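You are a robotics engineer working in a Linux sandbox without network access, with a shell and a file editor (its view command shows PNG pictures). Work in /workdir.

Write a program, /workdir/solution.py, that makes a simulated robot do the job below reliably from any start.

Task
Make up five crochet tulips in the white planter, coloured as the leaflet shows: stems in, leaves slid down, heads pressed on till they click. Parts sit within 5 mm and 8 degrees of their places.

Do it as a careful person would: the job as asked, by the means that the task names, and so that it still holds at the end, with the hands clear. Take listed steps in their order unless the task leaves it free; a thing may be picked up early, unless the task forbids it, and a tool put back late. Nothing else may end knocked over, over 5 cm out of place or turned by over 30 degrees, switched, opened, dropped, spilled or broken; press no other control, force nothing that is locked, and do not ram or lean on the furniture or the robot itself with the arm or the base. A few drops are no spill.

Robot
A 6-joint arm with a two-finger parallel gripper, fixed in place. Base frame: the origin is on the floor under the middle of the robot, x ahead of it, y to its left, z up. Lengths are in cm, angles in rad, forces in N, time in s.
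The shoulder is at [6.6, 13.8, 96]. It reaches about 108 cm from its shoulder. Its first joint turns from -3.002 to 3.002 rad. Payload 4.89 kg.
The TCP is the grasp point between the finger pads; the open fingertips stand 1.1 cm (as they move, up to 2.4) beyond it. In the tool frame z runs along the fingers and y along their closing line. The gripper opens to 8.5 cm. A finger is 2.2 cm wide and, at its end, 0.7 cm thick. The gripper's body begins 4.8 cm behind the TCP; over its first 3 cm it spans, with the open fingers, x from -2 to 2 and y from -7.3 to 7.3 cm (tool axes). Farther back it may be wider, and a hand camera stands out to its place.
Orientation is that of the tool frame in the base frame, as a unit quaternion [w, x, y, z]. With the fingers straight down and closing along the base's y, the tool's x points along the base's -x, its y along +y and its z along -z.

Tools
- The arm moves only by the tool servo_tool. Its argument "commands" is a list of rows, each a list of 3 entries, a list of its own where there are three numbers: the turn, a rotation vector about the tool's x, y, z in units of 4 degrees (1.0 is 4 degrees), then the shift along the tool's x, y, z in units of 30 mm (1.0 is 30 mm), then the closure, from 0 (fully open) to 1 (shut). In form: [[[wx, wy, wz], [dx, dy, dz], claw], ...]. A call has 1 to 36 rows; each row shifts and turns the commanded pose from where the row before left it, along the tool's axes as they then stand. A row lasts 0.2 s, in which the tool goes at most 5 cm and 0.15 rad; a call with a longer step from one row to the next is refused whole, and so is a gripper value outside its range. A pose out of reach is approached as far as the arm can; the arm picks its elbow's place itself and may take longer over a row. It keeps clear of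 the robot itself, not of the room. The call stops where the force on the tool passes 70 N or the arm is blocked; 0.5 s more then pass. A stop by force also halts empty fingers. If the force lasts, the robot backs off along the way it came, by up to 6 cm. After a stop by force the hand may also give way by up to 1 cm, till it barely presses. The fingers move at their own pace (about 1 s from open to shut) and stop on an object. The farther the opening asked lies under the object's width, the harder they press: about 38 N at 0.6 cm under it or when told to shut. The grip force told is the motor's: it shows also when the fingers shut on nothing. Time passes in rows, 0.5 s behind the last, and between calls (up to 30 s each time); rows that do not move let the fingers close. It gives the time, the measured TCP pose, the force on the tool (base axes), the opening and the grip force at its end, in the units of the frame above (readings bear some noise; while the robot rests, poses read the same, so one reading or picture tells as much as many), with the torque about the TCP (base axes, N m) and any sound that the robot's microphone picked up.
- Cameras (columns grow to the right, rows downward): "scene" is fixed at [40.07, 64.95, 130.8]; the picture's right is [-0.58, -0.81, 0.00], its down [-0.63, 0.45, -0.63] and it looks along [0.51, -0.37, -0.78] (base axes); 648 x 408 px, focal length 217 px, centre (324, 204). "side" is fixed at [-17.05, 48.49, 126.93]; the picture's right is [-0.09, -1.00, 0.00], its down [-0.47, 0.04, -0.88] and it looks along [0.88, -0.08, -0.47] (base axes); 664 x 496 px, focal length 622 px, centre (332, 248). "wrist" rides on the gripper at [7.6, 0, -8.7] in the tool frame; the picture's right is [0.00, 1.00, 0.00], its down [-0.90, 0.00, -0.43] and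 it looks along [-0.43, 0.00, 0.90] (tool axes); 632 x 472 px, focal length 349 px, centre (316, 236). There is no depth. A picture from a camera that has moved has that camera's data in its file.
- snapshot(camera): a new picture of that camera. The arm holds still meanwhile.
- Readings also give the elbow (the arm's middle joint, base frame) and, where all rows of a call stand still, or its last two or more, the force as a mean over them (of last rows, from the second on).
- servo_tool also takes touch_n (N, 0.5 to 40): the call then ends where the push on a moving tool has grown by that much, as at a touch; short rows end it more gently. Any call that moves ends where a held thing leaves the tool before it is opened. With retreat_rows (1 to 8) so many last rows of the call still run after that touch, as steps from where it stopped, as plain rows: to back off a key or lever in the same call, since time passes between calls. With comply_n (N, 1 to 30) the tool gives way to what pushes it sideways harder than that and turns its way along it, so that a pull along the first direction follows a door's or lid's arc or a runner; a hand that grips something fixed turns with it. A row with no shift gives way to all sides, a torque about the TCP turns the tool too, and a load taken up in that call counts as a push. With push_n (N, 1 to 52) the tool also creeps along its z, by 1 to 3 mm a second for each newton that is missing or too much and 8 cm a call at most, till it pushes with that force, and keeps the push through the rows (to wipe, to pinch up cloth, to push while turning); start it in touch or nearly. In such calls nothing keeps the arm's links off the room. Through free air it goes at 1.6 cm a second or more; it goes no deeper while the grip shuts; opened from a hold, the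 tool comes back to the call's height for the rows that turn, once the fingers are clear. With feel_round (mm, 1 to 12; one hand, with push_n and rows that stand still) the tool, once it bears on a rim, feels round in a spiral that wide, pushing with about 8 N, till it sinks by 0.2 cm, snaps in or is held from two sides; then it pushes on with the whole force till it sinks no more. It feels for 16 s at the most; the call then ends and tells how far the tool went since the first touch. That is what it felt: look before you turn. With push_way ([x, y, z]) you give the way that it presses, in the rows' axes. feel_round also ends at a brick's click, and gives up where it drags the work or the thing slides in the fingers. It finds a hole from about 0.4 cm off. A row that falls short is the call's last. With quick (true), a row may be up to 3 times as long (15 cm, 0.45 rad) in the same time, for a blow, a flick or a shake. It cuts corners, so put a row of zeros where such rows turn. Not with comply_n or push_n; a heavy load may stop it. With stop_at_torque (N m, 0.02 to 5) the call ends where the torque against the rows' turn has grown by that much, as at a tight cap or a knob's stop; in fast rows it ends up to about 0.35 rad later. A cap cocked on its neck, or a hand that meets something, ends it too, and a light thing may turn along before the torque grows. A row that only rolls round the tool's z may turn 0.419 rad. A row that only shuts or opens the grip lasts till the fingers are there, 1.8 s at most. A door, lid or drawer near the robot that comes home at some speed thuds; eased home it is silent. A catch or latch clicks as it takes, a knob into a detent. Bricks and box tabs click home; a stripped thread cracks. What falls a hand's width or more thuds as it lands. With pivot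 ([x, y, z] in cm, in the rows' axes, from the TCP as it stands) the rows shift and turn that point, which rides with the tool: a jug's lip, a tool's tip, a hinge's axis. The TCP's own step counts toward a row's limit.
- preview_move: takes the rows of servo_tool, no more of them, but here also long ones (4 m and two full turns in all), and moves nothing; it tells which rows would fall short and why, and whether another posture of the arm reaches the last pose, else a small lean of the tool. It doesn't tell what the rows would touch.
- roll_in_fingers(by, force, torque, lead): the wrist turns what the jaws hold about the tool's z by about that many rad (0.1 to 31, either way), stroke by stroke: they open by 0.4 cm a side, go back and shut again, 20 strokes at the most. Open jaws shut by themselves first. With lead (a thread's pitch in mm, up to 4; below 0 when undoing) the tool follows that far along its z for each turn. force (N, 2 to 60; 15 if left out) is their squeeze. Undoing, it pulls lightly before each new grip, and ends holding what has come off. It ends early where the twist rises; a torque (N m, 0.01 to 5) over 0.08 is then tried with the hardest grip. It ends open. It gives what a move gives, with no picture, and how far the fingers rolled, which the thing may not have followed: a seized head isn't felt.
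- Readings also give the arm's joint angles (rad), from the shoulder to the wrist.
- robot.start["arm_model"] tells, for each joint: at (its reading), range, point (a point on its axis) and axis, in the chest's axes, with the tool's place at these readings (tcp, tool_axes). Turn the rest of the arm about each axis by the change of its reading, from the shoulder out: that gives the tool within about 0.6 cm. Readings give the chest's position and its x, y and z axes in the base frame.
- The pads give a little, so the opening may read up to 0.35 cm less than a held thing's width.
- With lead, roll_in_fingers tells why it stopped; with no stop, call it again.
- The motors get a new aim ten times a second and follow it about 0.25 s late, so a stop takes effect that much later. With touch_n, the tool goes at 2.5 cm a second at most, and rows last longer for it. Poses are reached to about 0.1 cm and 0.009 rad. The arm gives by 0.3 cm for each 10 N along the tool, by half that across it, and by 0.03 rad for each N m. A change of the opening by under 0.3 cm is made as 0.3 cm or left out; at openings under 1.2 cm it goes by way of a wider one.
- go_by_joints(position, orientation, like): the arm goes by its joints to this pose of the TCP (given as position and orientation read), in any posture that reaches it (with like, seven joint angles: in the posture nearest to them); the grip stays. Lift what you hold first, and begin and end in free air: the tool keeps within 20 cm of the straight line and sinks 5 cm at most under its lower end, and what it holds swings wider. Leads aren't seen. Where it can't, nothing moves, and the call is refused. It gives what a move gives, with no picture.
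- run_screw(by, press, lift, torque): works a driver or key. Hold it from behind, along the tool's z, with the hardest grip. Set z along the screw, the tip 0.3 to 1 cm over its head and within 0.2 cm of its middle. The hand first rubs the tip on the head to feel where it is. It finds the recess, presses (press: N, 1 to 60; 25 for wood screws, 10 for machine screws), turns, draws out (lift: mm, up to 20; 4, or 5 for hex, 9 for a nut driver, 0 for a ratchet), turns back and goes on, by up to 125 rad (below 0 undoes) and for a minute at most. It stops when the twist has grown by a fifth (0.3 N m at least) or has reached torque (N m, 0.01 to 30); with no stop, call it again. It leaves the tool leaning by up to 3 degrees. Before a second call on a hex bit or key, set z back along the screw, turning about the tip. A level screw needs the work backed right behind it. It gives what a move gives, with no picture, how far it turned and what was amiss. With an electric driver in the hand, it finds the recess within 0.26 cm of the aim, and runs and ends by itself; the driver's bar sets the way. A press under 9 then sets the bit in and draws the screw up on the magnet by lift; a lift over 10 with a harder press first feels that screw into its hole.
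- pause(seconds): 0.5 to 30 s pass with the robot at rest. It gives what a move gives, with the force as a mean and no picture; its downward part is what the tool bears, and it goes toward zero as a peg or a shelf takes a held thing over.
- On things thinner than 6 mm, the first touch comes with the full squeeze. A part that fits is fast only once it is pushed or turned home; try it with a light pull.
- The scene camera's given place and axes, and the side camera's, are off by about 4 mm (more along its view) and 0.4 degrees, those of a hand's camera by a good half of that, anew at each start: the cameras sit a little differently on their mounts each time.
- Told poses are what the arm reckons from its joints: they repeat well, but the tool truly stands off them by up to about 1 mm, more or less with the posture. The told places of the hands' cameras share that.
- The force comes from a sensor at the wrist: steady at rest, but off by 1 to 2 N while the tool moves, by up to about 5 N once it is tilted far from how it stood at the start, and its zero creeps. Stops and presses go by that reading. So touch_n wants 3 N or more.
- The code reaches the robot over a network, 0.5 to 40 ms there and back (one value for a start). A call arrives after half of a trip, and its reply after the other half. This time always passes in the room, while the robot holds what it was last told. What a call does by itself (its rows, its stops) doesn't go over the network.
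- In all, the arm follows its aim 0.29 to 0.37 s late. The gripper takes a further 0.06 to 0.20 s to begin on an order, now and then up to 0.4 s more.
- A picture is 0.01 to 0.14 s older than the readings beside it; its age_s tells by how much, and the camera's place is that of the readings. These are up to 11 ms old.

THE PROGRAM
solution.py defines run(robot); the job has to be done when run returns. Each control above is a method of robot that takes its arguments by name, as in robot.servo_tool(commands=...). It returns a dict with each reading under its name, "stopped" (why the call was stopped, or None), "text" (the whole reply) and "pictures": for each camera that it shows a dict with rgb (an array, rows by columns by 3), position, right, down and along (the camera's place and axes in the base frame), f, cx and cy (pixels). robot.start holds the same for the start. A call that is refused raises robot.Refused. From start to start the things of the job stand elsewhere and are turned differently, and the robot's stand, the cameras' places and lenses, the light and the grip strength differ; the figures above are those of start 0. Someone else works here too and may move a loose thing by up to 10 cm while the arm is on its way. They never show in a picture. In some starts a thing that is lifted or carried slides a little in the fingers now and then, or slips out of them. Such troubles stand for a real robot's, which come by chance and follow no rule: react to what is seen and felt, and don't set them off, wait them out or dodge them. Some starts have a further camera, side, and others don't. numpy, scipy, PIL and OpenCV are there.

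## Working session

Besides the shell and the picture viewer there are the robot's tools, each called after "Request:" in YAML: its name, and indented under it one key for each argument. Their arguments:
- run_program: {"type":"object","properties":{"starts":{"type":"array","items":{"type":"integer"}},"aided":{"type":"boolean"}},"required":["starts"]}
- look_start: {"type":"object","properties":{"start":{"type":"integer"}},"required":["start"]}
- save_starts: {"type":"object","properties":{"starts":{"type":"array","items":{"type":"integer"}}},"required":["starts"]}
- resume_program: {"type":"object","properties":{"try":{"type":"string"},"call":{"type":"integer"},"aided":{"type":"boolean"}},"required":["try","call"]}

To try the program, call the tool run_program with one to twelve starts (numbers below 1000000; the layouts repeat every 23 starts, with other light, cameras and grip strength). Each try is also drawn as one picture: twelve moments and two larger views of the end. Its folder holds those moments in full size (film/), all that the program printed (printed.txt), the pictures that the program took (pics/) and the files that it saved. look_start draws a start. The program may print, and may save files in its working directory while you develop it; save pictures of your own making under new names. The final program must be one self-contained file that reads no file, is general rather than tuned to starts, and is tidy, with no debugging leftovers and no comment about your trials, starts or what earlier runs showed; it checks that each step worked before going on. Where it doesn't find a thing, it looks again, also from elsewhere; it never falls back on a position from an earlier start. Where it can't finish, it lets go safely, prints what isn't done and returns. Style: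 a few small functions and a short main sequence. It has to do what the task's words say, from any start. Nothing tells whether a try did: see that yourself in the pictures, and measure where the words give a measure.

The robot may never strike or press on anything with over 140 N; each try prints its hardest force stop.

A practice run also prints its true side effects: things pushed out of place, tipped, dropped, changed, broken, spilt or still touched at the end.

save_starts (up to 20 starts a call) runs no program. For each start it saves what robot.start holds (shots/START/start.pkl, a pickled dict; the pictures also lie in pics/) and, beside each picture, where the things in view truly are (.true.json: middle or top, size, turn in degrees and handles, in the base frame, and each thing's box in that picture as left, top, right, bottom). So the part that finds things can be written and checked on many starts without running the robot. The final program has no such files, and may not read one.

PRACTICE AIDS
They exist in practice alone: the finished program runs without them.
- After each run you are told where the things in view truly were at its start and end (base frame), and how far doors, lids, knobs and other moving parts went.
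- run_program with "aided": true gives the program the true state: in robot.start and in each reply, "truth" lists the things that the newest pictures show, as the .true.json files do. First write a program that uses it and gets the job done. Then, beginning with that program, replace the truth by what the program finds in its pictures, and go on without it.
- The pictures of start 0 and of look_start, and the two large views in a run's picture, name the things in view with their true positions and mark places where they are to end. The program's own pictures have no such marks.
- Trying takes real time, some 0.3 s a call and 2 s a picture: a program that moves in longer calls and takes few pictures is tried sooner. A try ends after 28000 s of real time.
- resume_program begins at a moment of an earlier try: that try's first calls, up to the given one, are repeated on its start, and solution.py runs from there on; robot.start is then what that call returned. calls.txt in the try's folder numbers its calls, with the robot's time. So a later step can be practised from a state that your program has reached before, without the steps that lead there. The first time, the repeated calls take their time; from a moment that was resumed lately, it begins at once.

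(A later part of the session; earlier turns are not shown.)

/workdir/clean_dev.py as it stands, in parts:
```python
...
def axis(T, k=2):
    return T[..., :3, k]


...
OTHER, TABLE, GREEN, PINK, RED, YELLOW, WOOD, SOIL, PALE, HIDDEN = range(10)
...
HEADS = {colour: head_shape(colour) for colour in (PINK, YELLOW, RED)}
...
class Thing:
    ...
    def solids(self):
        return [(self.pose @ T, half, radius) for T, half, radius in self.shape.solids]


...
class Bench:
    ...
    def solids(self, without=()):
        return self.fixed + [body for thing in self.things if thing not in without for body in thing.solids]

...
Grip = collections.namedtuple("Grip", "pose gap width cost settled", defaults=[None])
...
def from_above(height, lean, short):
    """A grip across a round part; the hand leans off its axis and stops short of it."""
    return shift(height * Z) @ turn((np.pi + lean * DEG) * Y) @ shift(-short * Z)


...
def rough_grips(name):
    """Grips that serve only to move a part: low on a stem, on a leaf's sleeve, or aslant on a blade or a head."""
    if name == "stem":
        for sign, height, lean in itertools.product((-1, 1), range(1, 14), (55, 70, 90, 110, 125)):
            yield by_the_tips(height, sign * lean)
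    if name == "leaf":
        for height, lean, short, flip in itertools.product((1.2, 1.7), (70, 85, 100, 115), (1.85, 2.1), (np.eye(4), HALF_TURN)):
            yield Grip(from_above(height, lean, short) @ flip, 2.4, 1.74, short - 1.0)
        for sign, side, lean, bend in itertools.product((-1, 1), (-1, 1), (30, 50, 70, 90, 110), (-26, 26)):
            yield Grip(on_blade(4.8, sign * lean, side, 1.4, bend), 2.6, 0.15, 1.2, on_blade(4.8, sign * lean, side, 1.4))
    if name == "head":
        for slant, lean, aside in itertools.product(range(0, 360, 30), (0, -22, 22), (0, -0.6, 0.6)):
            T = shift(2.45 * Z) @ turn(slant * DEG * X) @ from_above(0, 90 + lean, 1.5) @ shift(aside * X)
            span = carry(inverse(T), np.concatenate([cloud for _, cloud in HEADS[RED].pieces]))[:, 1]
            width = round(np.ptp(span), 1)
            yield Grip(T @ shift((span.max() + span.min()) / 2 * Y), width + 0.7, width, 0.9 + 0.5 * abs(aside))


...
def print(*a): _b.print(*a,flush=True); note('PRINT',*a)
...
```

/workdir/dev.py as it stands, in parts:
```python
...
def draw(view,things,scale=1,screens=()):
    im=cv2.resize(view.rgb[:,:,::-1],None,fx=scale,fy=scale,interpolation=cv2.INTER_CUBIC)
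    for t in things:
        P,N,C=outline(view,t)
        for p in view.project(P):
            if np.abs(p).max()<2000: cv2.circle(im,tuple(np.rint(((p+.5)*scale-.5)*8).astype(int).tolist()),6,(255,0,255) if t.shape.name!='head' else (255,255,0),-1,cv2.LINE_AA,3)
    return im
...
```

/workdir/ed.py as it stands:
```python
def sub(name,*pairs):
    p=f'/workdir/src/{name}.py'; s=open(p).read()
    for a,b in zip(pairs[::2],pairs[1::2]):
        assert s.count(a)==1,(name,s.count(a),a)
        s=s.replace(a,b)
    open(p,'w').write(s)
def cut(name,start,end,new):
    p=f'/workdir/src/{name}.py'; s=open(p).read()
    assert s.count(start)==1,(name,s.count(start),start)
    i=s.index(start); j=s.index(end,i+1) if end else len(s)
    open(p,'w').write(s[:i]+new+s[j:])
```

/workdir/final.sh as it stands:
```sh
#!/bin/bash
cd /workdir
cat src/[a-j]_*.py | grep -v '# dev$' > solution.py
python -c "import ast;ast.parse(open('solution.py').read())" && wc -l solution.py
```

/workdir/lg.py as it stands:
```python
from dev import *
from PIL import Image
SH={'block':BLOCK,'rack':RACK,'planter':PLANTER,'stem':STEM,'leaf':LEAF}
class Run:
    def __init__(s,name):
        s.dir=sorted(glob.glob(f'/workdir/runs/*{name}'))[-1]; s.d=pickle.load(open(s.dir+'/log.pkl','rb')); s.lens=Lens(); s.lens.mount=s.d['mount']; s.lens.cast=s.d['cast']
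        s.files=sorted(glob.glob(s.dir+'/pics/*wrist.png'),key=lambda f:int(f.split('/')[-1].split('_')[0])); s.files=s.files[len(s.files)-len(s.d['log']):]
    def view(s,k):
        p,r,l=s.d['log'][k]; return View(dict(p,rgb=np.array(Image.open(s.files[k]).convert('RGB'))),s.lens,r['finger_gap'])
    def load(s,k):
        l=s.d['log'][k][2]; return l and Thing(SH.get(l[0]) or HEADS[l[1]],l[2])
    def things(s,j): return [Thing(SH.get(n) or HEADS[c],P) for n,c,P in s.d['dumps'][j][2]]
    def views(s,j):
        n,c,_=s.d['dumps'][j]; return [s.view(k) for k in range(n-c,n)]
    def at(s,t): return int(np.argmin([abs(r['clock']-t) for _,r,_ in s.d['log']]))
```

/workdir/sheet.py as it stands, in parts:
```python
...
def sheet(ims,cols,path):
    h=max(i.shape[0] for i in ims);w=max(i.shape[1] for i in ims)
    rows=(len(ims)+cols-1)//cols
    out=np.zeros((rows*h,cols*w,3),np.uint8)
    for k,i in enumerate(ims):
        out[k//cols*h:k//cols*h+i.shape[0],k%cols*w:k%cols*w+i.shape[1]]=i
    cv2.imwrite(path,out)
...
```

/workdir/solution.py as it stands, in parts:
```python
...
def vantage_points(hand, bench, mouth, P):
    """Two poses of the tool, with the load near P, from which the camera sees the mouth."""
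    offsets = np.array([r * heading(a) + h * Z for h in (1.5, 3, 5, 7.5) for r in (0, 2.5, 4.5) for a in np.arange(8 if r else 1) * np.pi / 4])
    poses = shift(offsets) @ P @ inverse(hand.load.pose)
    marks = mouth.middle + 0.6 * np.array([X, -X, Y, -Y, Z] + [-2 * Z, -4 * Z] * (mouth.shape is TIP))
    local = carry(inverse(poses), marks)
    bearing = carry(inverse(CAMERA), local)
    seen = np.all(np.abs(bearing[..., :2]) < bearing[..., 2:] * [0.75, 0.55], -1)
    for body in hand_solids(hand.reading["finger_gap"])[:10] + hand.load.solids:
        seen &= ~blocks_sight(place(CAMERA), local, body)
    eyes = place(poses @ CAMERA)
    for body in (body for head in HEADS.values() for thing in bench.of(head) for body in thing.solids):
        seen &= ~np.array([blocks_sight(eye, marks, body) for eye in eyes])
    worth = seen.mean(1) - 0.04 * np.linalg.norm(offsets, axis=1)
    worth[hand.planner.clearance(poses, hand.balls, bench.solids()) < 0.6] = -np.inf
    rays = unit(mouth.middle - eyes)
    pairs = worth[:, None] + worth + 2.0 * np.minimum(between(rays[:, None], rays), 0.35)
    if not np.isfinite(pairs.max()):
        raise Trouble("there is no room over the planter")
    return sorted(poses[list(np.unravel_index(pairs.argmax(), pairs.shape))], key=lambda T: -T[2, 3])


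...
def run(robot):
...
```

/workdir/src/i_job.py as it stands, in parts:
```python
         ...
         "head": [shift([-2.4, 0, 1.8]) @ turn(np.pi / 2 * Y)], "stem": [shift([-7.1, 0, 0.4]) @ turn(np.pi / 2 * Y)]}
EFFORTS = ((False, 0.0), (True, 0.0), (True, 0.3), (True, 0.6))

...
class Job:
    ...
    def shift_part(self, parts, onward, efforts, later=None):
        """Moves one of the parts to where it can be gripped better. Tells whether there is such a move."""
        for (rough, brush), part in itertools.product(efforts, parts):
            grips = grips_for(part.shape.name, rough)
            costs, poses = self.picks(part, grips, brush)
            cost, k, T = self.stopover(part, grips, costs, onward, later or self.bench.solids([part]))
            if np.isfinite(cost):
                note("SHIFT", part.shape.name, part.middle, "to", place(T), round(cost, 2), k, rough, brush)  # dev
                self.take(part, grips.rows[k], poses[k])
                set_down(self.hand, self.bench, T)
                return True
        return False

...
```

```bash
cd /workdir && ./final.sh; for d in runs/022_*; do echo == $d; grep "DROP\|PRINT\|SHIFT\|MEND\|STUDY\|END" $d/notes.txt | cut -c1-110; done
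```

```text
1670 solution.py
== runs/022_start46
STUDY pic 11 19 things; weakest [0.82 0.84 0.85]
SHIFT head [55.87 48.08 75.76] to [35.63 71.96 77.13] 2.2 124 True 0.0
DROP stem [54.74 61.35 78.86]
PRINT Looking again: the part has slipped out of the fingers
STUDY pic 29 19 things; weakest [0.79 0.79 0.84]
PRINT Looking again: a stem is not where it was
STUDY pic 48 19 things; weakest [0.72 0.77 0.82]
DROP leaf [80.66 21.66 76.4 ]
DROP head [42.39 68.33 80.01]
PRINT Looking again: the part has slipped out of the fingers
STUDY pic 87 19 things; weakest [0.28 0.42 0.49]
STUDY pic 117 19 things; weakest [0.4  0.42 0.44]
END 932.7
== runs/022_start47
STUDY pic 11 19 things; weakest [0.71 0.78 0.82]
SHIFT head [ 77.44 -58.05  75.79] to [ 71.82 -22.86  77.2 ] 1.27 7 False 0.0
SHIFT leaf [ 67.39 -83.41  75.35] to [ 80.38 -23.79  81.1 ] 1.23 3 False 0.0
DROP stem [ 66.27 -36.4   78.84]
PRINT Looking again: the stem has not stayed where it was put
STUDY pic 39 19 things; weakest [0.74 0.82 0.82]
DROP leaf [ 62.01 -64.67  86.55]
PRINT Looking again: the part has slipped out of the fingers
STUDY pic 66 19 things; weakest [0.31 0.53 0.82]
SHIFT leaf [ 59.83 -69.32  75.26] to [ 85.02 -23.88  77.14] 6.63 99 True 0.3
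DROP head [ 71.18 -36.96  89.67]
PRINT Looking again: the part has slipped out of the fingers
STUDY pic 100 19 things; weakest [0.16 0.22 0.24]
PRINT Looking again: no grip gets a head to its place
STUDY pic 110 19 things; weakest [0.18 0.26 0.26]
PRINT Looking again: no grip gets a head to its place
STUDY pic 120 19 things; weakest [0.16 0.24 0.26]
PRINT Looking again: no grip gets a head to its place
STUDY pic 130 19 things; weakest [0.16 0.26 0.26]
PRINT Looking again: no grip gets a head to its place
STUDY pic 140 19 things; weakest [0.18 0.24 0.25]
PRINT Looking again: no grip gets a head to its place
STUDY pic 150 19 things; weakest [0.16 0.23 0.25]
PRINT Looking again: no grip gets a head to its place
STUDY pic 160 19 things; weakest [0.18 0.2  0.25]
PRINT Looking again: no grip gets a head to its place
PRINT Not done: the head of tulip 3, the head of tulip 2, the head of tulip 4, the head of tulip 1, the head o
END 1150.3
== runs/022_start60
STUDY pic 12 19 things; weakest [0.78 0.78 0.79]
SHIFT head [41.92 62.68 75.7 ] to [12.76 81.79 77.18] 1.96 124 True 0.0
DROP stem [21.74 69.41 78.66]
PRINT Looking again: the part has slipped out of the fingers
STUDY pic 30 19 things; weakest [0.7  0.78 0.79]
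DROP leaf [56.27 58.97 85.7 ]
PRINT Looking again: the part has slipped out of the fingers
STUDY pic 61 19 things; weakest [0.18 0.75 0.76]
PRINT Looking again: the part has slipped out of the fingers
STUDY pic 76 19 things; weakest [0.13 0.16 0.78]
DROP head [40.73 53.36 81.19]
PRINT Looking again: the part has slipped out of the fingers
STUDY pic 99 19 things; weakest [0.15 0.15 0.16]
STUDY pic 129 19 things; weakest [0.3  0.38 0.43]
END 1007.2
== runs/022_start64
STUDY pic 11 19 things; weakest [0.77 0.78 0.79]
SHIFT head [ 56.86 -41.64  75.85] to [ 81.72 -31.97  77.27] 2.34 119 True 0.0
DROP stem [ 61.18 -41.29  77.93]
PRINT Looking again: the part has slipped out of the fingers
STUDY pic 29 19 things; weakest [0.72 0.78 0.8 ]
DROP leaf [ 54.99 -72.09  86.56]
PRINT Looking again: the part has slipped out of the fingers
STUDY pic 60 19 things; weakest [0.43 0.55 0.79]
SHIFT leaf [ 57.36 -78.08  75.3 ] to [ 82.22 -21.46  76.66] 5.61 139 True 0.0
DROP head [ 83.36 -32.22  79.21]
PRINT Looking again: the part has slipped out of the fingers
STUDY pic 90 19 things; weakest [0.38 0.46 0.51]
STUDY pic 120 19 things; weakest [0.3  0.45 0.47]
END 1005.6
```

```bash
cd /workdir && export OMP_NUM_THREADS=1 OPENBLAS_NUM_THREADS=1 && grep -v "row " runs/022_start60/notes.txt | grep -A14 "STUDY pic 61" | cut -c1-130; echo; grep -v "row " runs/022_start47/notes.txt | grep -A12 "DROP stem" | cut -c1-130;  echo; grep -v "row " runs/022_start46/notes.txt | grep -A12 "DROP" | cut -c1-130; cat t8.py; cat > t11.py <<'E'
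from lg import *
r=Run('022_start47'); j=[n for n,c,_ in r.d['dumps']].index(100)
T=r.things(j); V=r.views(j)
h=[t for t in T if t.shape is HEADS[RED]][0]; print(h.middle,axis(h.pose))
ims=[draw(V[k],[h]) for k in (1,4,5)]
r=Run('022_start60'); ims+=[draw(r.view(k),[]) for k in (62,63,64)]
sheet(ims,3,'v/a.png')
E
python t11.py
```

```text
STUDY pic 61 19 things; weakest [0.18 0.75 0.76]
PLACE leaf 3 grip 1 [0.46 0.97 0.08] t 454.7
 look leaf [50.09 58.73 76.71] [-0.01  0.03 -0.  ] [ 0.89 52.  ]
 grasp 0.08 27.8 [-0.01 -0.04  0.01] [0.0, 0.1, -0.4]
 load [-0.02  0.01  0.02] [-0.3   0.6   0.44] [  0.92 139.  ]
 mouth [ 0.02  0.11 -0.03] [ 0.73 38.  ]
 peck [0. 0.] [ 0.02  0.07 -2.2 ] [0.3, 0.0, 0.3] 
 home [ 0.03  0.11 -0.1 ] [0.0, -1.4, 4.5] 
 left [ 0.08  0.13 -0.03] [ 0.32  0.12 -0.62] [ 0.82 53.  ]
PLACE leaf 2 grip 41 [0.45 1.22 0.08] t 492.8
 look leaf [68.   68.4  75.33] [ 0.03  0.03 -0.01] [ 0.89 85.  ]
 grasp 0.2 29.5 [-0.05  0.   -0.1 ] [-0.3, -0.4, -1.4]
PRINT Looking again: the part has slipped out of the fingers
STUDY pic 76 19 things; weakest [0.13 0.16 0.78]
PLACE leaf 2 grip 20 [0.9  0.95 0.08] t 550.0

DROP stem [ 66.27 -36.4   78.84]
 load [-0.01  0.   -0.01] [0.04 0.37 0.01] [ 0.04 48.  ]
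  slid [ 0.95 -0.85  0.  ] [10.17  0.28  2.95] 0.51
 mouth [ 0.01 -0.02 -0.02] [ 0.88 23.  ]
 peck [0. 0.] [0.24 0.07 2.36] [-0.6, -0.9, 0.1] 
 load [ 0.01 -0.05  0.01] [-1.12 -0.46 -0.31] [ 0.06 66.  ]
  slid [ 2.82  0.88 -3.42] [-12.36   2.01  -4.09] 0.28
 mouth [ 0.01 -0.01 -0.01] [ 0.84 22.  ]
 peck [0. 0.] [-0.02 -0.01  0.93] [-0.4, -0.6, 0.7] 
 load [-0.06 -0.   -0.04] [-0.03  1.9  -0.02] [ 0.01 96.  ]
  slid [-2.66 -0.01 -0.1 ] [ -0.75 -28.66  -0.6 ] 0.34
 mouth [ 0.03 -0.03 -0.  ] [ 0.91 30.  ]
 peck [0. 0.] [-0.04 -0.07 -1.47] [-0.2, -2.5, 1.9] 

DROP stem [54.74 61.35 78.86]
PRINT Looking again: the part has slipped out of the fingers
STUDY pic 29 19 things; weakest [0.79 0.79 0.84]
PLACE stem 3 grip 12 [0.33 0.27 0.  ] t 187.0
 look stem [50.98 64.96 82.23] [-0.    0.03 -0.  ] [ 0.85 30.  ]
 grasp 0.79 27.1 [ 0.05  0.13 -0.02] [0.0, 0.1, 0.1]
 load [-0.04 -0.01 -0.09] [ 0.05 -1.04  0.02] [ 0.91 86.  ]
 mouth [0.02 0.04 0.02] [ 0.89 25.  ]
 peck [0. 0.] [ 0.07  0.01 -1.41] [-0.4, -0.4, 0.4] 
 home [0.04 0.   0.11] [0.5, 0.3, 0.8] 
 left [ 0.07  0.01 -0.  ] [-0.08  0.11 -0.1 ] [ 0.75 25.  ]
PLACE stem 2 grip 12 [0.27 0.27 0.  ] t 231.1
 look stem [54.26 61.23 82.23] [ 0.01 -0.03  0.  ] [ 0.28 29.  ]
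--
DROP leaf [80.66 21.66 76.4 ]
 load [-0.46  0.01  1.76] [-1.86  1.21 -4.85] [  0.97 116.  ]
 mouth [0.   0.08 0.  ] [ 0.77 36.  ]
 peck [0. 0.] [-0.03 -0.05 -2.3 ] [-0.1, -0.3, 1.4] 
 home [-0.07 -0.03  0.33] [0.2, -0.5, 1.6] 
 left [ 0.02 -0.08 -0.05] [-0.12 -0.1  -3.37] [ 0.9 48. ]
PLACE leaf 2 grip 41 [0.45 1.05 0.08] t 471.3
 look leaf [83.34 26.79 75.26] [ 0.01  0.04 -0.01] [ 0.77 85.  ]
 grasp 0.2 20.3 [0.   0.04 0.01] [0.0, -0.2, 2.0]
 load [-0.08  0.07  0.07] [-2.85 -1.49 -3.29] [  0.88 218.  ]
 mouth [-0.   -0.    0.02] [ 0.76 59.  ]
 peck [0. 0.] [ 0.09 -0.05 -2.32] [0.5, -1.5, 0.3] 
 home [ 0.09  0.03 -0.15] [-1.2, -1.5, 4.2] 
--
DROP head [42.39 68.33 80.01]
PRINT Looking again: the part has slipped out of the fingers
STUDY pic 87 19 things; weakest [0.28 0.42 0.49]
PLACE head 2 grip 9 [0.81 0.43 0.07] t 671.0
 look head [44.14 66.66 75.68] [-0.02 -0.03 -0.02] [ 0.93 57.  ]
 grasp 3.44 26.8 [0.03 0.06 0.01] [0.4, 0.3, 2.4]
 load [-0.06 -0.03  0.09] [-0.23 -0.88 -0.3 ] [  0.88 134.  ]
 mouth [ 0.18 -0.02  0.02] [  0.34 129.  ]
 peck [0. 0.] [ 0.06 -0.02 -0.73] [-0.6, -2.2, 4.1] 
 press 6 [ 0.07 -0.08  0.16] [-0.3, -2.1, 6.5] 
 press 12 [0.02 0.07 0.02] [-0.1, -1.8, 5.8] snap
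 left [0.19 0.01 0.09] [-0.22  0.97 -3.65] [ 0.88 57.  ]
PLACE head 3 grip 9 [0.78 0.51 0.07] t 719.6
from lg import *
import sim
from sim import *
name,j,s=sys.argv[1],int(sys.argv[2]),int(sys.argv[3])
r=Run(name); th=r.things(j); b=Bench(th[0]); b.things=th; b.study(r.views(j))
st=pickle.load(open(f'shots/{s}/start.pkl','rb')); rb=FR(st); h=rb.h=Hand(rb); h.planner.level=b.level; job=Job(h,b); sim.OUT=[]
for x in job.seats: x.clicked=bool(x.part)
try:
    for n in range(40):
        if all(x.done for x in job.seats): break
        job.step()
except Trouble as e: sim.OUT.append('!!! '+str(e))
print(' '.join(sim.OUT))
for p in job.loose(job.open_seats()[0].shape) if job.open_seats() else ():
    G=grips_for(p.shape.name,True); L=inverse(b.planter.pose)@p.pose; P=h.planner
    print(f"at {place(L)} up {axis(L)} mid {p.middle} free {np.isfinite(P.rate(G,p,[],2.5)[0]).sum()} fixed {np.isfinite(P.rate(G,p,b.fixed,2.5)[0]).sum()} all {np.isfinite(P.rate(G,p,b.solids([p]),2.5)[0]).sum()} of {len(G.rows)}")
    for t in b.things:
        if t is not p:
            n=np.isfinite(P.rate(G,p,t.solids,2.5)[0]).sum(); print(t.shape.name,place(inverse(b.planter.pose)@t.pose),n)
    c,T=P.rate(G,p,[],2.5)
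    for k in np.flatnonzero(np.isfinite(c)):
        g=G.rows[k].pose; print(k,place(g),np.round([P.clearance(T[k][None],hand_balls(1.8),t.solids)[0] for t in b.things if t is not p],1).min(), [t.shape.name for t in b.things if t is not p and P.clearance(T[k][None],hand_balls(1.8),t.solids)[0]<0.08])
[ 73.41 -44.39  76.56] [ 0.02  0.   -1.  ]
```

View /workdir/v/a.png

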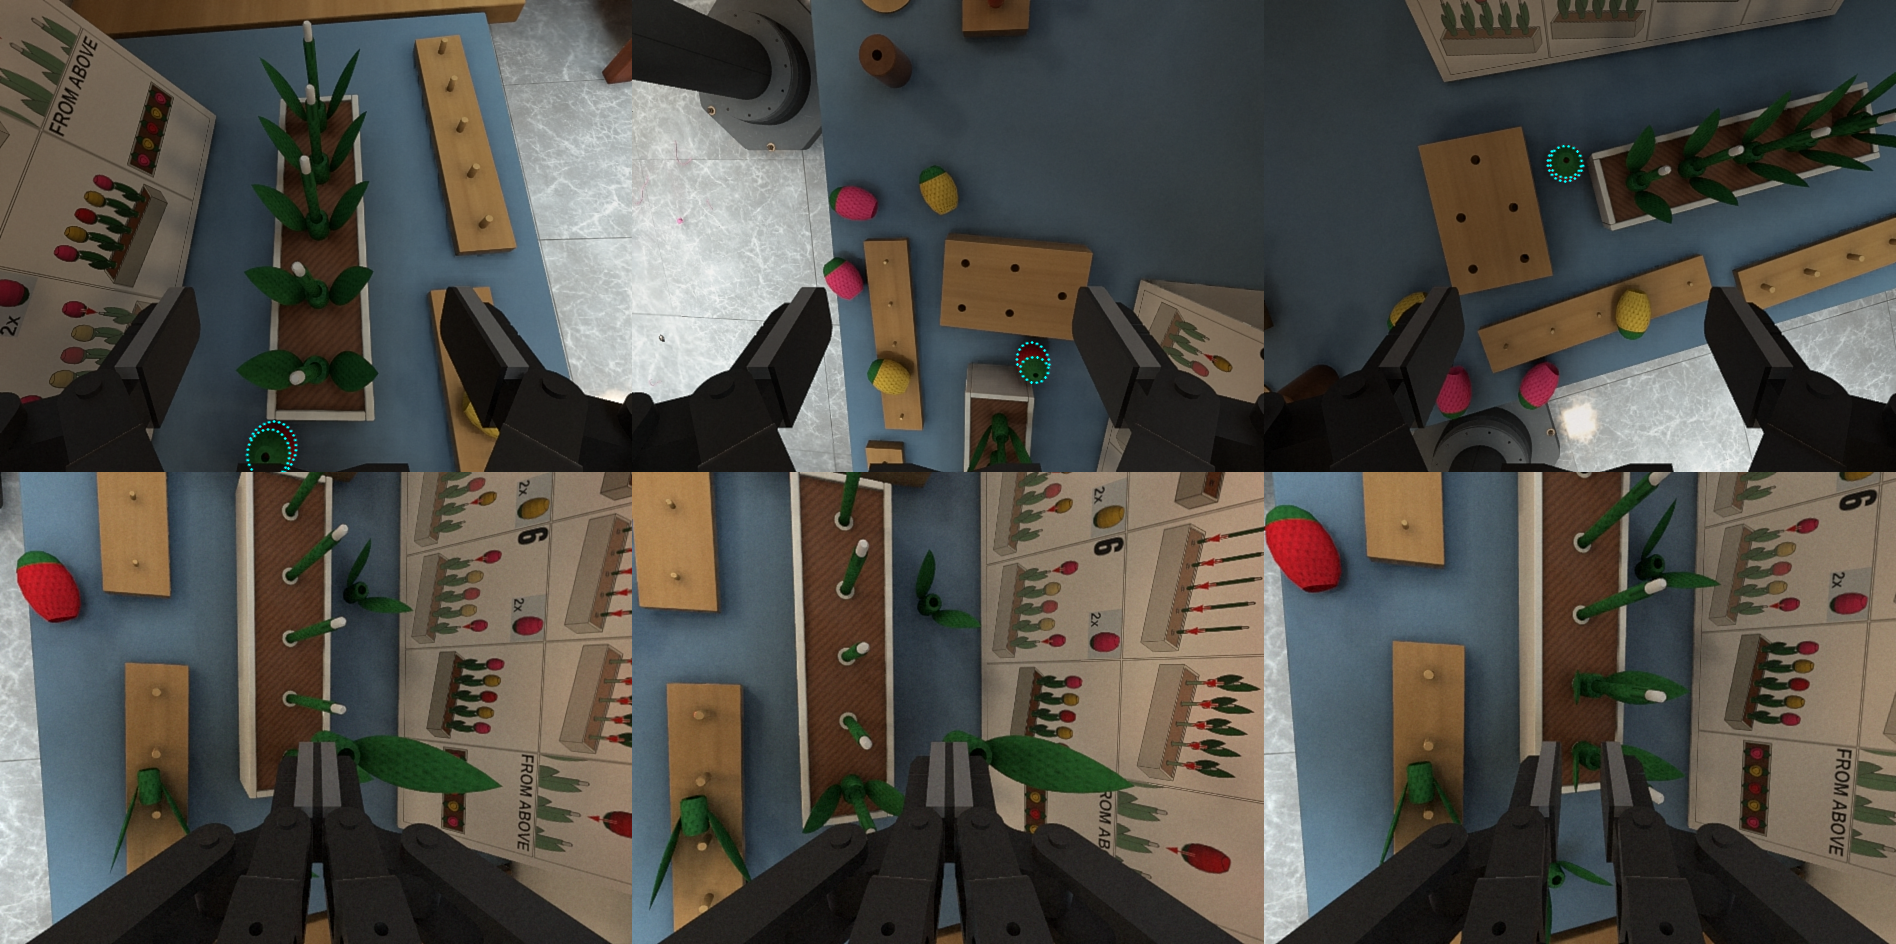

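```bash
cd /workdir && export OMP_NUM_THREADS=1 OPENBLAS_NUM_THREADS=1 && python - <<'E'
from ed import *
sub('f_plan','''    if name == "head":
        for slant''','''    if name == "head":
        for lean, short in itertools.product(range(132, 229, 12), (1.0, 1.5)):
            yield Grip(from_above(2.3, lean, short), 4.4, 3.56, 0.6)
        for slant''',
'''low on a stem, on a leaf's sleeve, or aslant on a blade or a head."""''','''low on a stem, on a sleeve, over a calyx, or aslant."""''')
sub('i_job','EFFORTS = ((False, 0.0), (True, 0.0), (True, 0.3), (True, 0.6))','''Effort = collections.namedtuple("Effort", "rough brush drop")
EFFORTS = (Effort(False, 0, 0), Effort(True, 0, 0), Effort(True, 0.3, 0), Effort(True, 0.6, 0), Effort(True, 0.6, 2.0))''',
'for (rough, brush), part in','for (rough, brush, drop), part in',
'later or self.bench.solids([part]))','later or self.bench.solids([part]), drop)',
'k, rough, brush)  # dev','k, rough, brush, drop)  # dev')
E
python - <<'E'
from lg import *
r=Run('022_start47'); print([n for n,c,_ in r.d['dumps']])
for k in range(18,30): p,rd,l=r.d['log'][k]; print(k,round(rd['clock']),l and l[0],rd['finger_gap'],end='; ')
sheet([draw(r.view(k),[]) for k in (22,23,24,25,26,28)],3,'v/a.png')
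E
python t8.py 022_start47 3 1 | head -3
```

```text
[11, 39, 66, 100, 110, 120, 130, 140, 150, 160]
18 149 stem 0.77; 19 152 stem 0.77; 20 168 None 1.75; 21 172 None 1.75; 22 185 stem 0.8; 23 187 stem 1.05; 24 194 stem 0.88; 25 197 stem 0.84; 26 204 stem 0.8; 27 207 stem 0.8; 28 225 None 1.75; 29 232 None 8.47; SHIFT-head(2.87R) h2 h3 h1 h4(-60|0.8,2.0) h0(-75|1.5,0.6)
```

View /workdir/v/a.png

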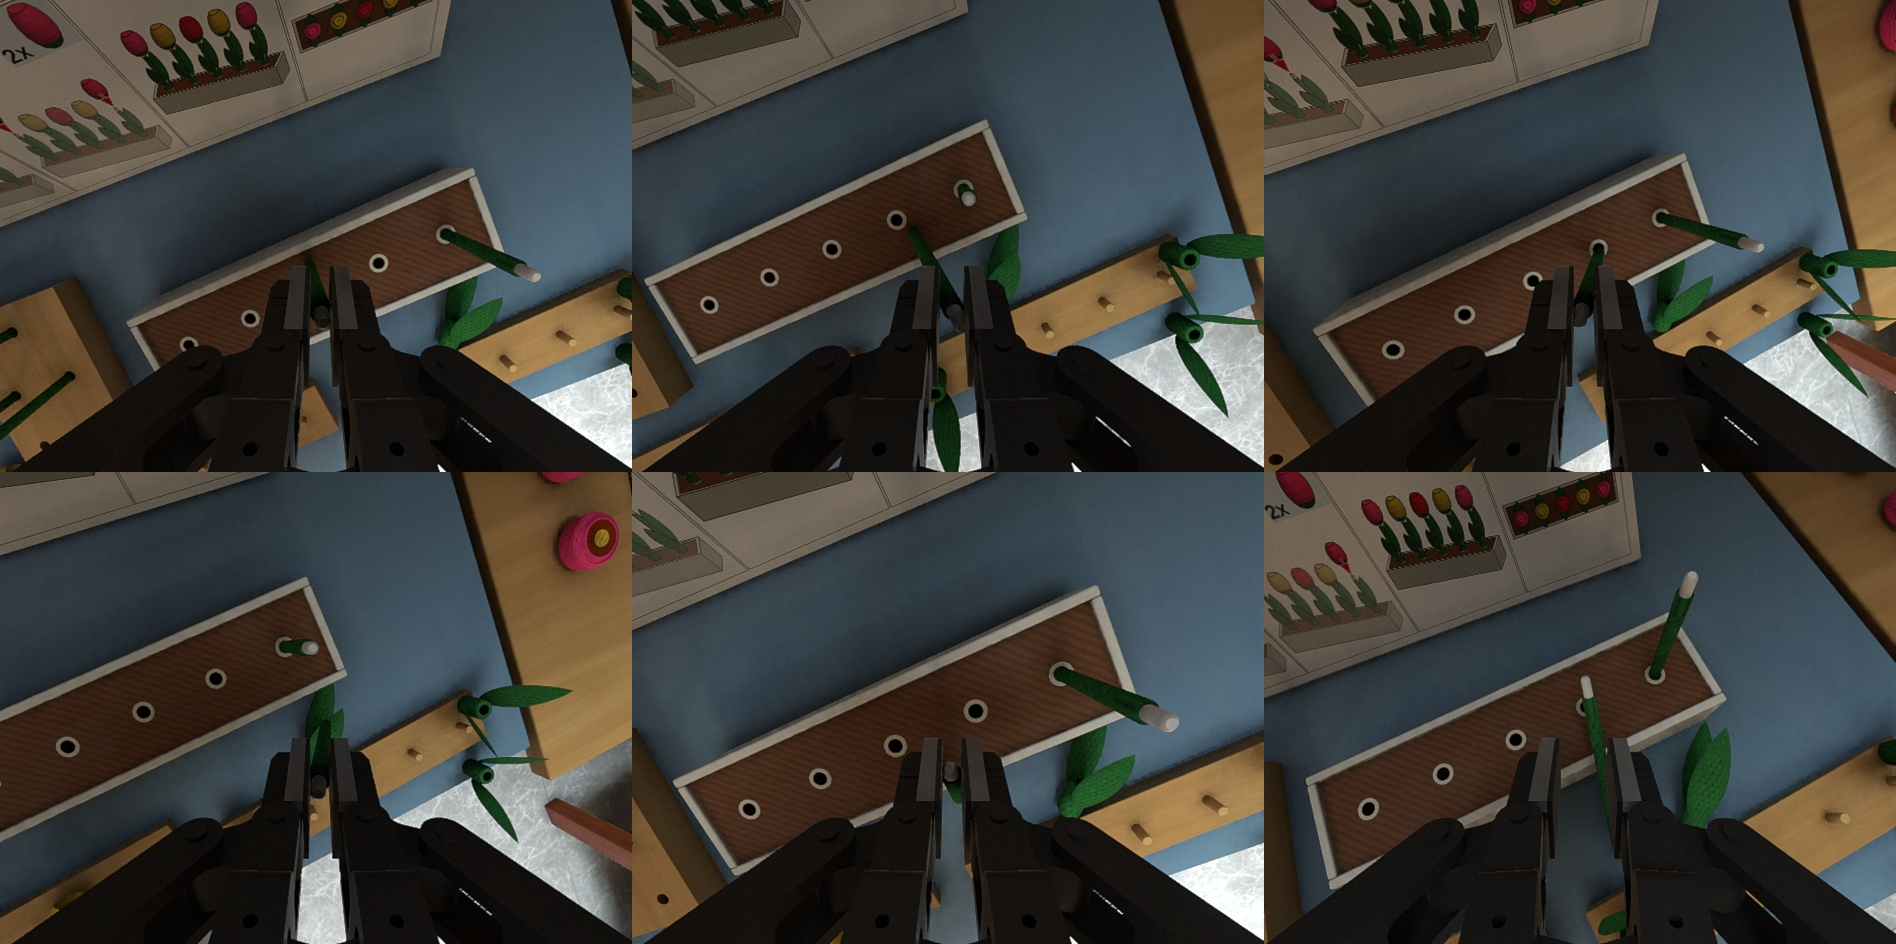

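```bash
cd /workdir && python - <<'E'
from ed import *
sub('h_skills','for h in (1.5, 3, 5, 7.5)','for h in (2.2, 3.5, 5, 7.5)')
E
for f in src/[a-j]_*.py; do awk -v f=$f 'length>120 && !/# dev$/ {print f":"FNR": "$0}' $f; done; python - <<'E'
import ast,re,subprocess
subprocess.run(['./final.sh'])
s=open('solution.py').read(); t=ast.parse(s)
names=set()
for n in ast.walk(t):
    if isinstance(n,(ast.FunctionDef,ast.ClassDef)): names.add(n.name)
    if isinstance(n,ast.Name) and isinstance(n.ctx,ast.Store): names.add(n.id)
    if isinstance(n,ast.Attribute) and isinstance(n.ctx,ast.Store): names.add(n.attr)
    if isinstance(n,ast.arg): names.add(n.arg)
    if isinstance(n,ast.alias): names.add(n.asname or n.name)
print([n for n in names if len(re.findall(r'\b'+re.escape(n)+r'\b',s))<2])
print(sorted([(n.end_lineno-n.lineno+1,n.name) for n in ast.walk(t) if isinstance(n,ast.FunctionDef)])[-8:])
E
```

```text
src/a_geo.py:157:         hand = np.linalg.norm(carry(T, np.array([[0, 0, 0], [5, 0, -10]]))[..., None, :] - forearm[..., None, :, :], axis=-1) - 13
src/a_geo.py:189:     return solid(frame((a + b) / 2, b - a, np.cross(b - a, X + 1e-3 * Y)), [width, 0, np.linalg.norm(b - a) / 2], radius)
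src/c_view.py:79:         return unit(np.concatenate([(uv - self.centre) / self.f, np.ones_like(uv[..., :1])], -1)) @ self.camera[:3, :3].T
src/d_parts.py:45:     solids += [solid(side @ shift(z * Z), [0, y, length], 0.25) for side in sides for z, y, length in ((3.3, 0.85, 2.0), (4.2, 0.2, 3.15))]
src/d_parts.py:47:     return Shape("leaf", pieces, solids, 1.4, [(GREEN, np.concatenate([tube] + [carry(side, inner) for side in sides]))])
src/d_parts.py:145:     return edge_offsets(view, uv, outward, colours[seen], reach), np.hstack([pull, np.cross(points - thing.middle, pull)])
src/e_find.py:24:                 against = (seen != colour) * np.select([np.isin(seen, (HIDDEN, OTHER)), np.isin(seen, YARN)], [0, 0.2], 1)
src/e_find.py:40:             share[cells] *= (ground.inside(self.cells[cells]) > -overhang) & (distance(self.cells[cells], ground.walls[0]) > 0.3)
src/e_find.py:119:         return [solid(foot @ turn(-27 * DEG * X) @ shift([0, 6, 15]), [22, 6, 15]), solid(foot @ shift([0, 29, 40]), [90, 10, 40])]
src/e_find.py:154: WANTED = ((PLANTER, 1), (BLOCK, 1), (RACK, 2), (HEADS[RED], 1), (HEADS[YELLOW], 2), (HEADS[PINK], 2), (LEAF, 5), (STEM, 5))
src/e_find.py:184:         if thing.shape is STEM and axis(thing.pose)[2] > 0.98 and any(distance(foot, block.solids[0]) < 0 for block in self.of(BLOCK)):
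src/e_find.py:210:         local = [(thing, inverse(self.planter.pose) @ thing.pose) for thing in self.things if thing.shape not in STANDING]
src/e_find.py:220:             fits = [fit(Thing(thing.shape, thing.pose @ turn(spin * DEG * Z)), views, screens, (0.3, 0.3, 0.3, 0.03, 0.03, 0.3), 6) for spin in spins]
src/e_find.py:235:             tries = [[thing] for thing in known if thing.shape is shape] + [evidence.guesses(shape) for _ in range(wanted)]
src/e_find.py:251:             if near and share_missing(thing, view, self.screens(thing.shape)) > (0.25 if thing.shape in STANDING else 0.55):
src/f_plan.py:17:         self.pose, self.gap, self.cost = (np.array([getattr(row, name) for row in self.rows]) for name in ("pose", "gap", "cost"))
src/f_plan.py:40:     return BLADE @ shift(along * Z) @ frame(np.zeros(3), way, side * X) @ turn(side * bend * DEG * X) @ shift(-short * Z)
src/f_plan.py:69:         yield Grip(from_above(2.55, lean, short), 4.4, 3.56, 0.004 * abs(abs(lean) - 65) + 0.4 * (lean >= 0) + 0.1 * (short - 1.0))
src/f_plan.py:78:         for height, lean, short, flip in itertools.product((1.2, 1.7), (70, 85, 100, 115), (1.85, 2.1), (np.eye(4), HALF_TURN)):
src/f_plan.py:81:             yield Grip(on_blade(4.8, sign * lean, side, 1.4, bend), 2.6, 0.15, 1.2, on_blade(4.8, sign * lean, side, 1.4))
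src/f_plan.py:140:         steps = [(0, 0), (0, rise), (STANDOFF, 0), (2, 0), (4, 0), (6.5, 0)] + [(0, up) for up in np.arange(1.5, rise - 0.5, 2)]
src/f_plan.py:153:         costs = self.costs(poses.reshape(-1, 4, 4), np.repeat(grips.gap, poses.shape[1]), solids, rise).reshape(poses.shape[:2])
src/f_plan.py:185:             ways = [[T]] + [[T, pose] for pose in poses if self.arm.slack(self.arm.joints(pose)) > 0.03 and clear(T, pose)]
src/g_hand.py:16:         return shift(self.reading["position"]) @ turn(Rotation.from_quat(np.roll(self.reading["orientation"], -1)).as_rotvec())
src/g_hand.py:21:         parts = [hand_balls(round(max(self.gap, self.reading["finger_gap"]), 1))] + ([balls_of(self.load.solids)] if self.load else [])
src/g_hand.py:29:             rows = [[(w / (4 * DEG)).tolist(), (d / 3).tolist(), float(1 - self.gap / FULL_GAP)] for w, d in zip(rotvec(steps), place(steps))]
src/g_hand.py:76:             count = int(max(apart(start, corner) / 2.6, (self.planner.extent(start, corner) - apart(start, corner)) / 1.2)) + 2
src/g_hand.py:135:         target, eye = carry(bench.planter.pose, np.array([target + aside * heading(2.4 * k), eye + aside / 2 * heading(2.4 * k)]))
src/h_skills.py:57:         rated = [planner.rate(grips.settled, Thing(self.shape, shift(drop * Z) @ self.goal.pose), solids, self.depth - drop + 1.5) for drop in drops]
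src/h_skills.py:107:     offsets = np.array([r * heading(a) + h * Z for h in (2.2, 3.5, 5, 7.5) for r in (0, 2.5, 4.5) for a in np.arange(8 if r else 1) * np.pi / 4])
src/h_skills.py:130:     leans = [angle * DEG * heading(2 * np.pi * k / count) for angle, count in ((0, 1), (1.1, 6), (2.2, 11)) for k in range(count)]
src/i_job.py:29:         return sorted((seat for seat in left if seat.shape is left[0].shape), key=lambda seat: -np.linalg.norm(seat.mouth.middle[:2]))
src/i_job.py:45:         cells = cells[(ground.inside(cells) > 3.5) & ndimage.binary_dilation(ground.bare, iterations=5)[::3, ::3].ravel()]
src/i_job.py:55:                 rests = (Thing(shape, level_pose([*spot, yaw]) @ rest) for rest in RESTS[shape.name] for yaw in np.arange(10) * np.pi / 5)
src/i_job.py:64:                 down, poses = self.planner.rate(grips[usable].settled, Thing(rest.shape, shift(drop * Z) @ rest.pose), now, 2.0)
src/i_job.py:67:                     again = (self.planner.rate(onward, rest, later, LIFT[part.shape.name])[0] + onward.cost).min() if onward else 0
src/i_job.py:118:                 if then > 1.6 and then >= self.planner.rate(grips, part, self.bench.solids([part]), lift)[0].min() + 0.3:
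src/j_main.py:41:         rooms = [planner.clearance(blend(start, end, np.linspace(0.2, 1, 5)), hand.balls, solids, 0.6) @ [1, 1, 1, 1, 3] for end in ends]
1673 solution.py
['fingertip', '__getitem__']
[(20, 'vantage_points'), (21, 'clearance'), (22, 'find_rings'), (23, 'outline'), (23, 'servo'), (26, 'guesses'), (26, 'step'), (30, 'way')]
```

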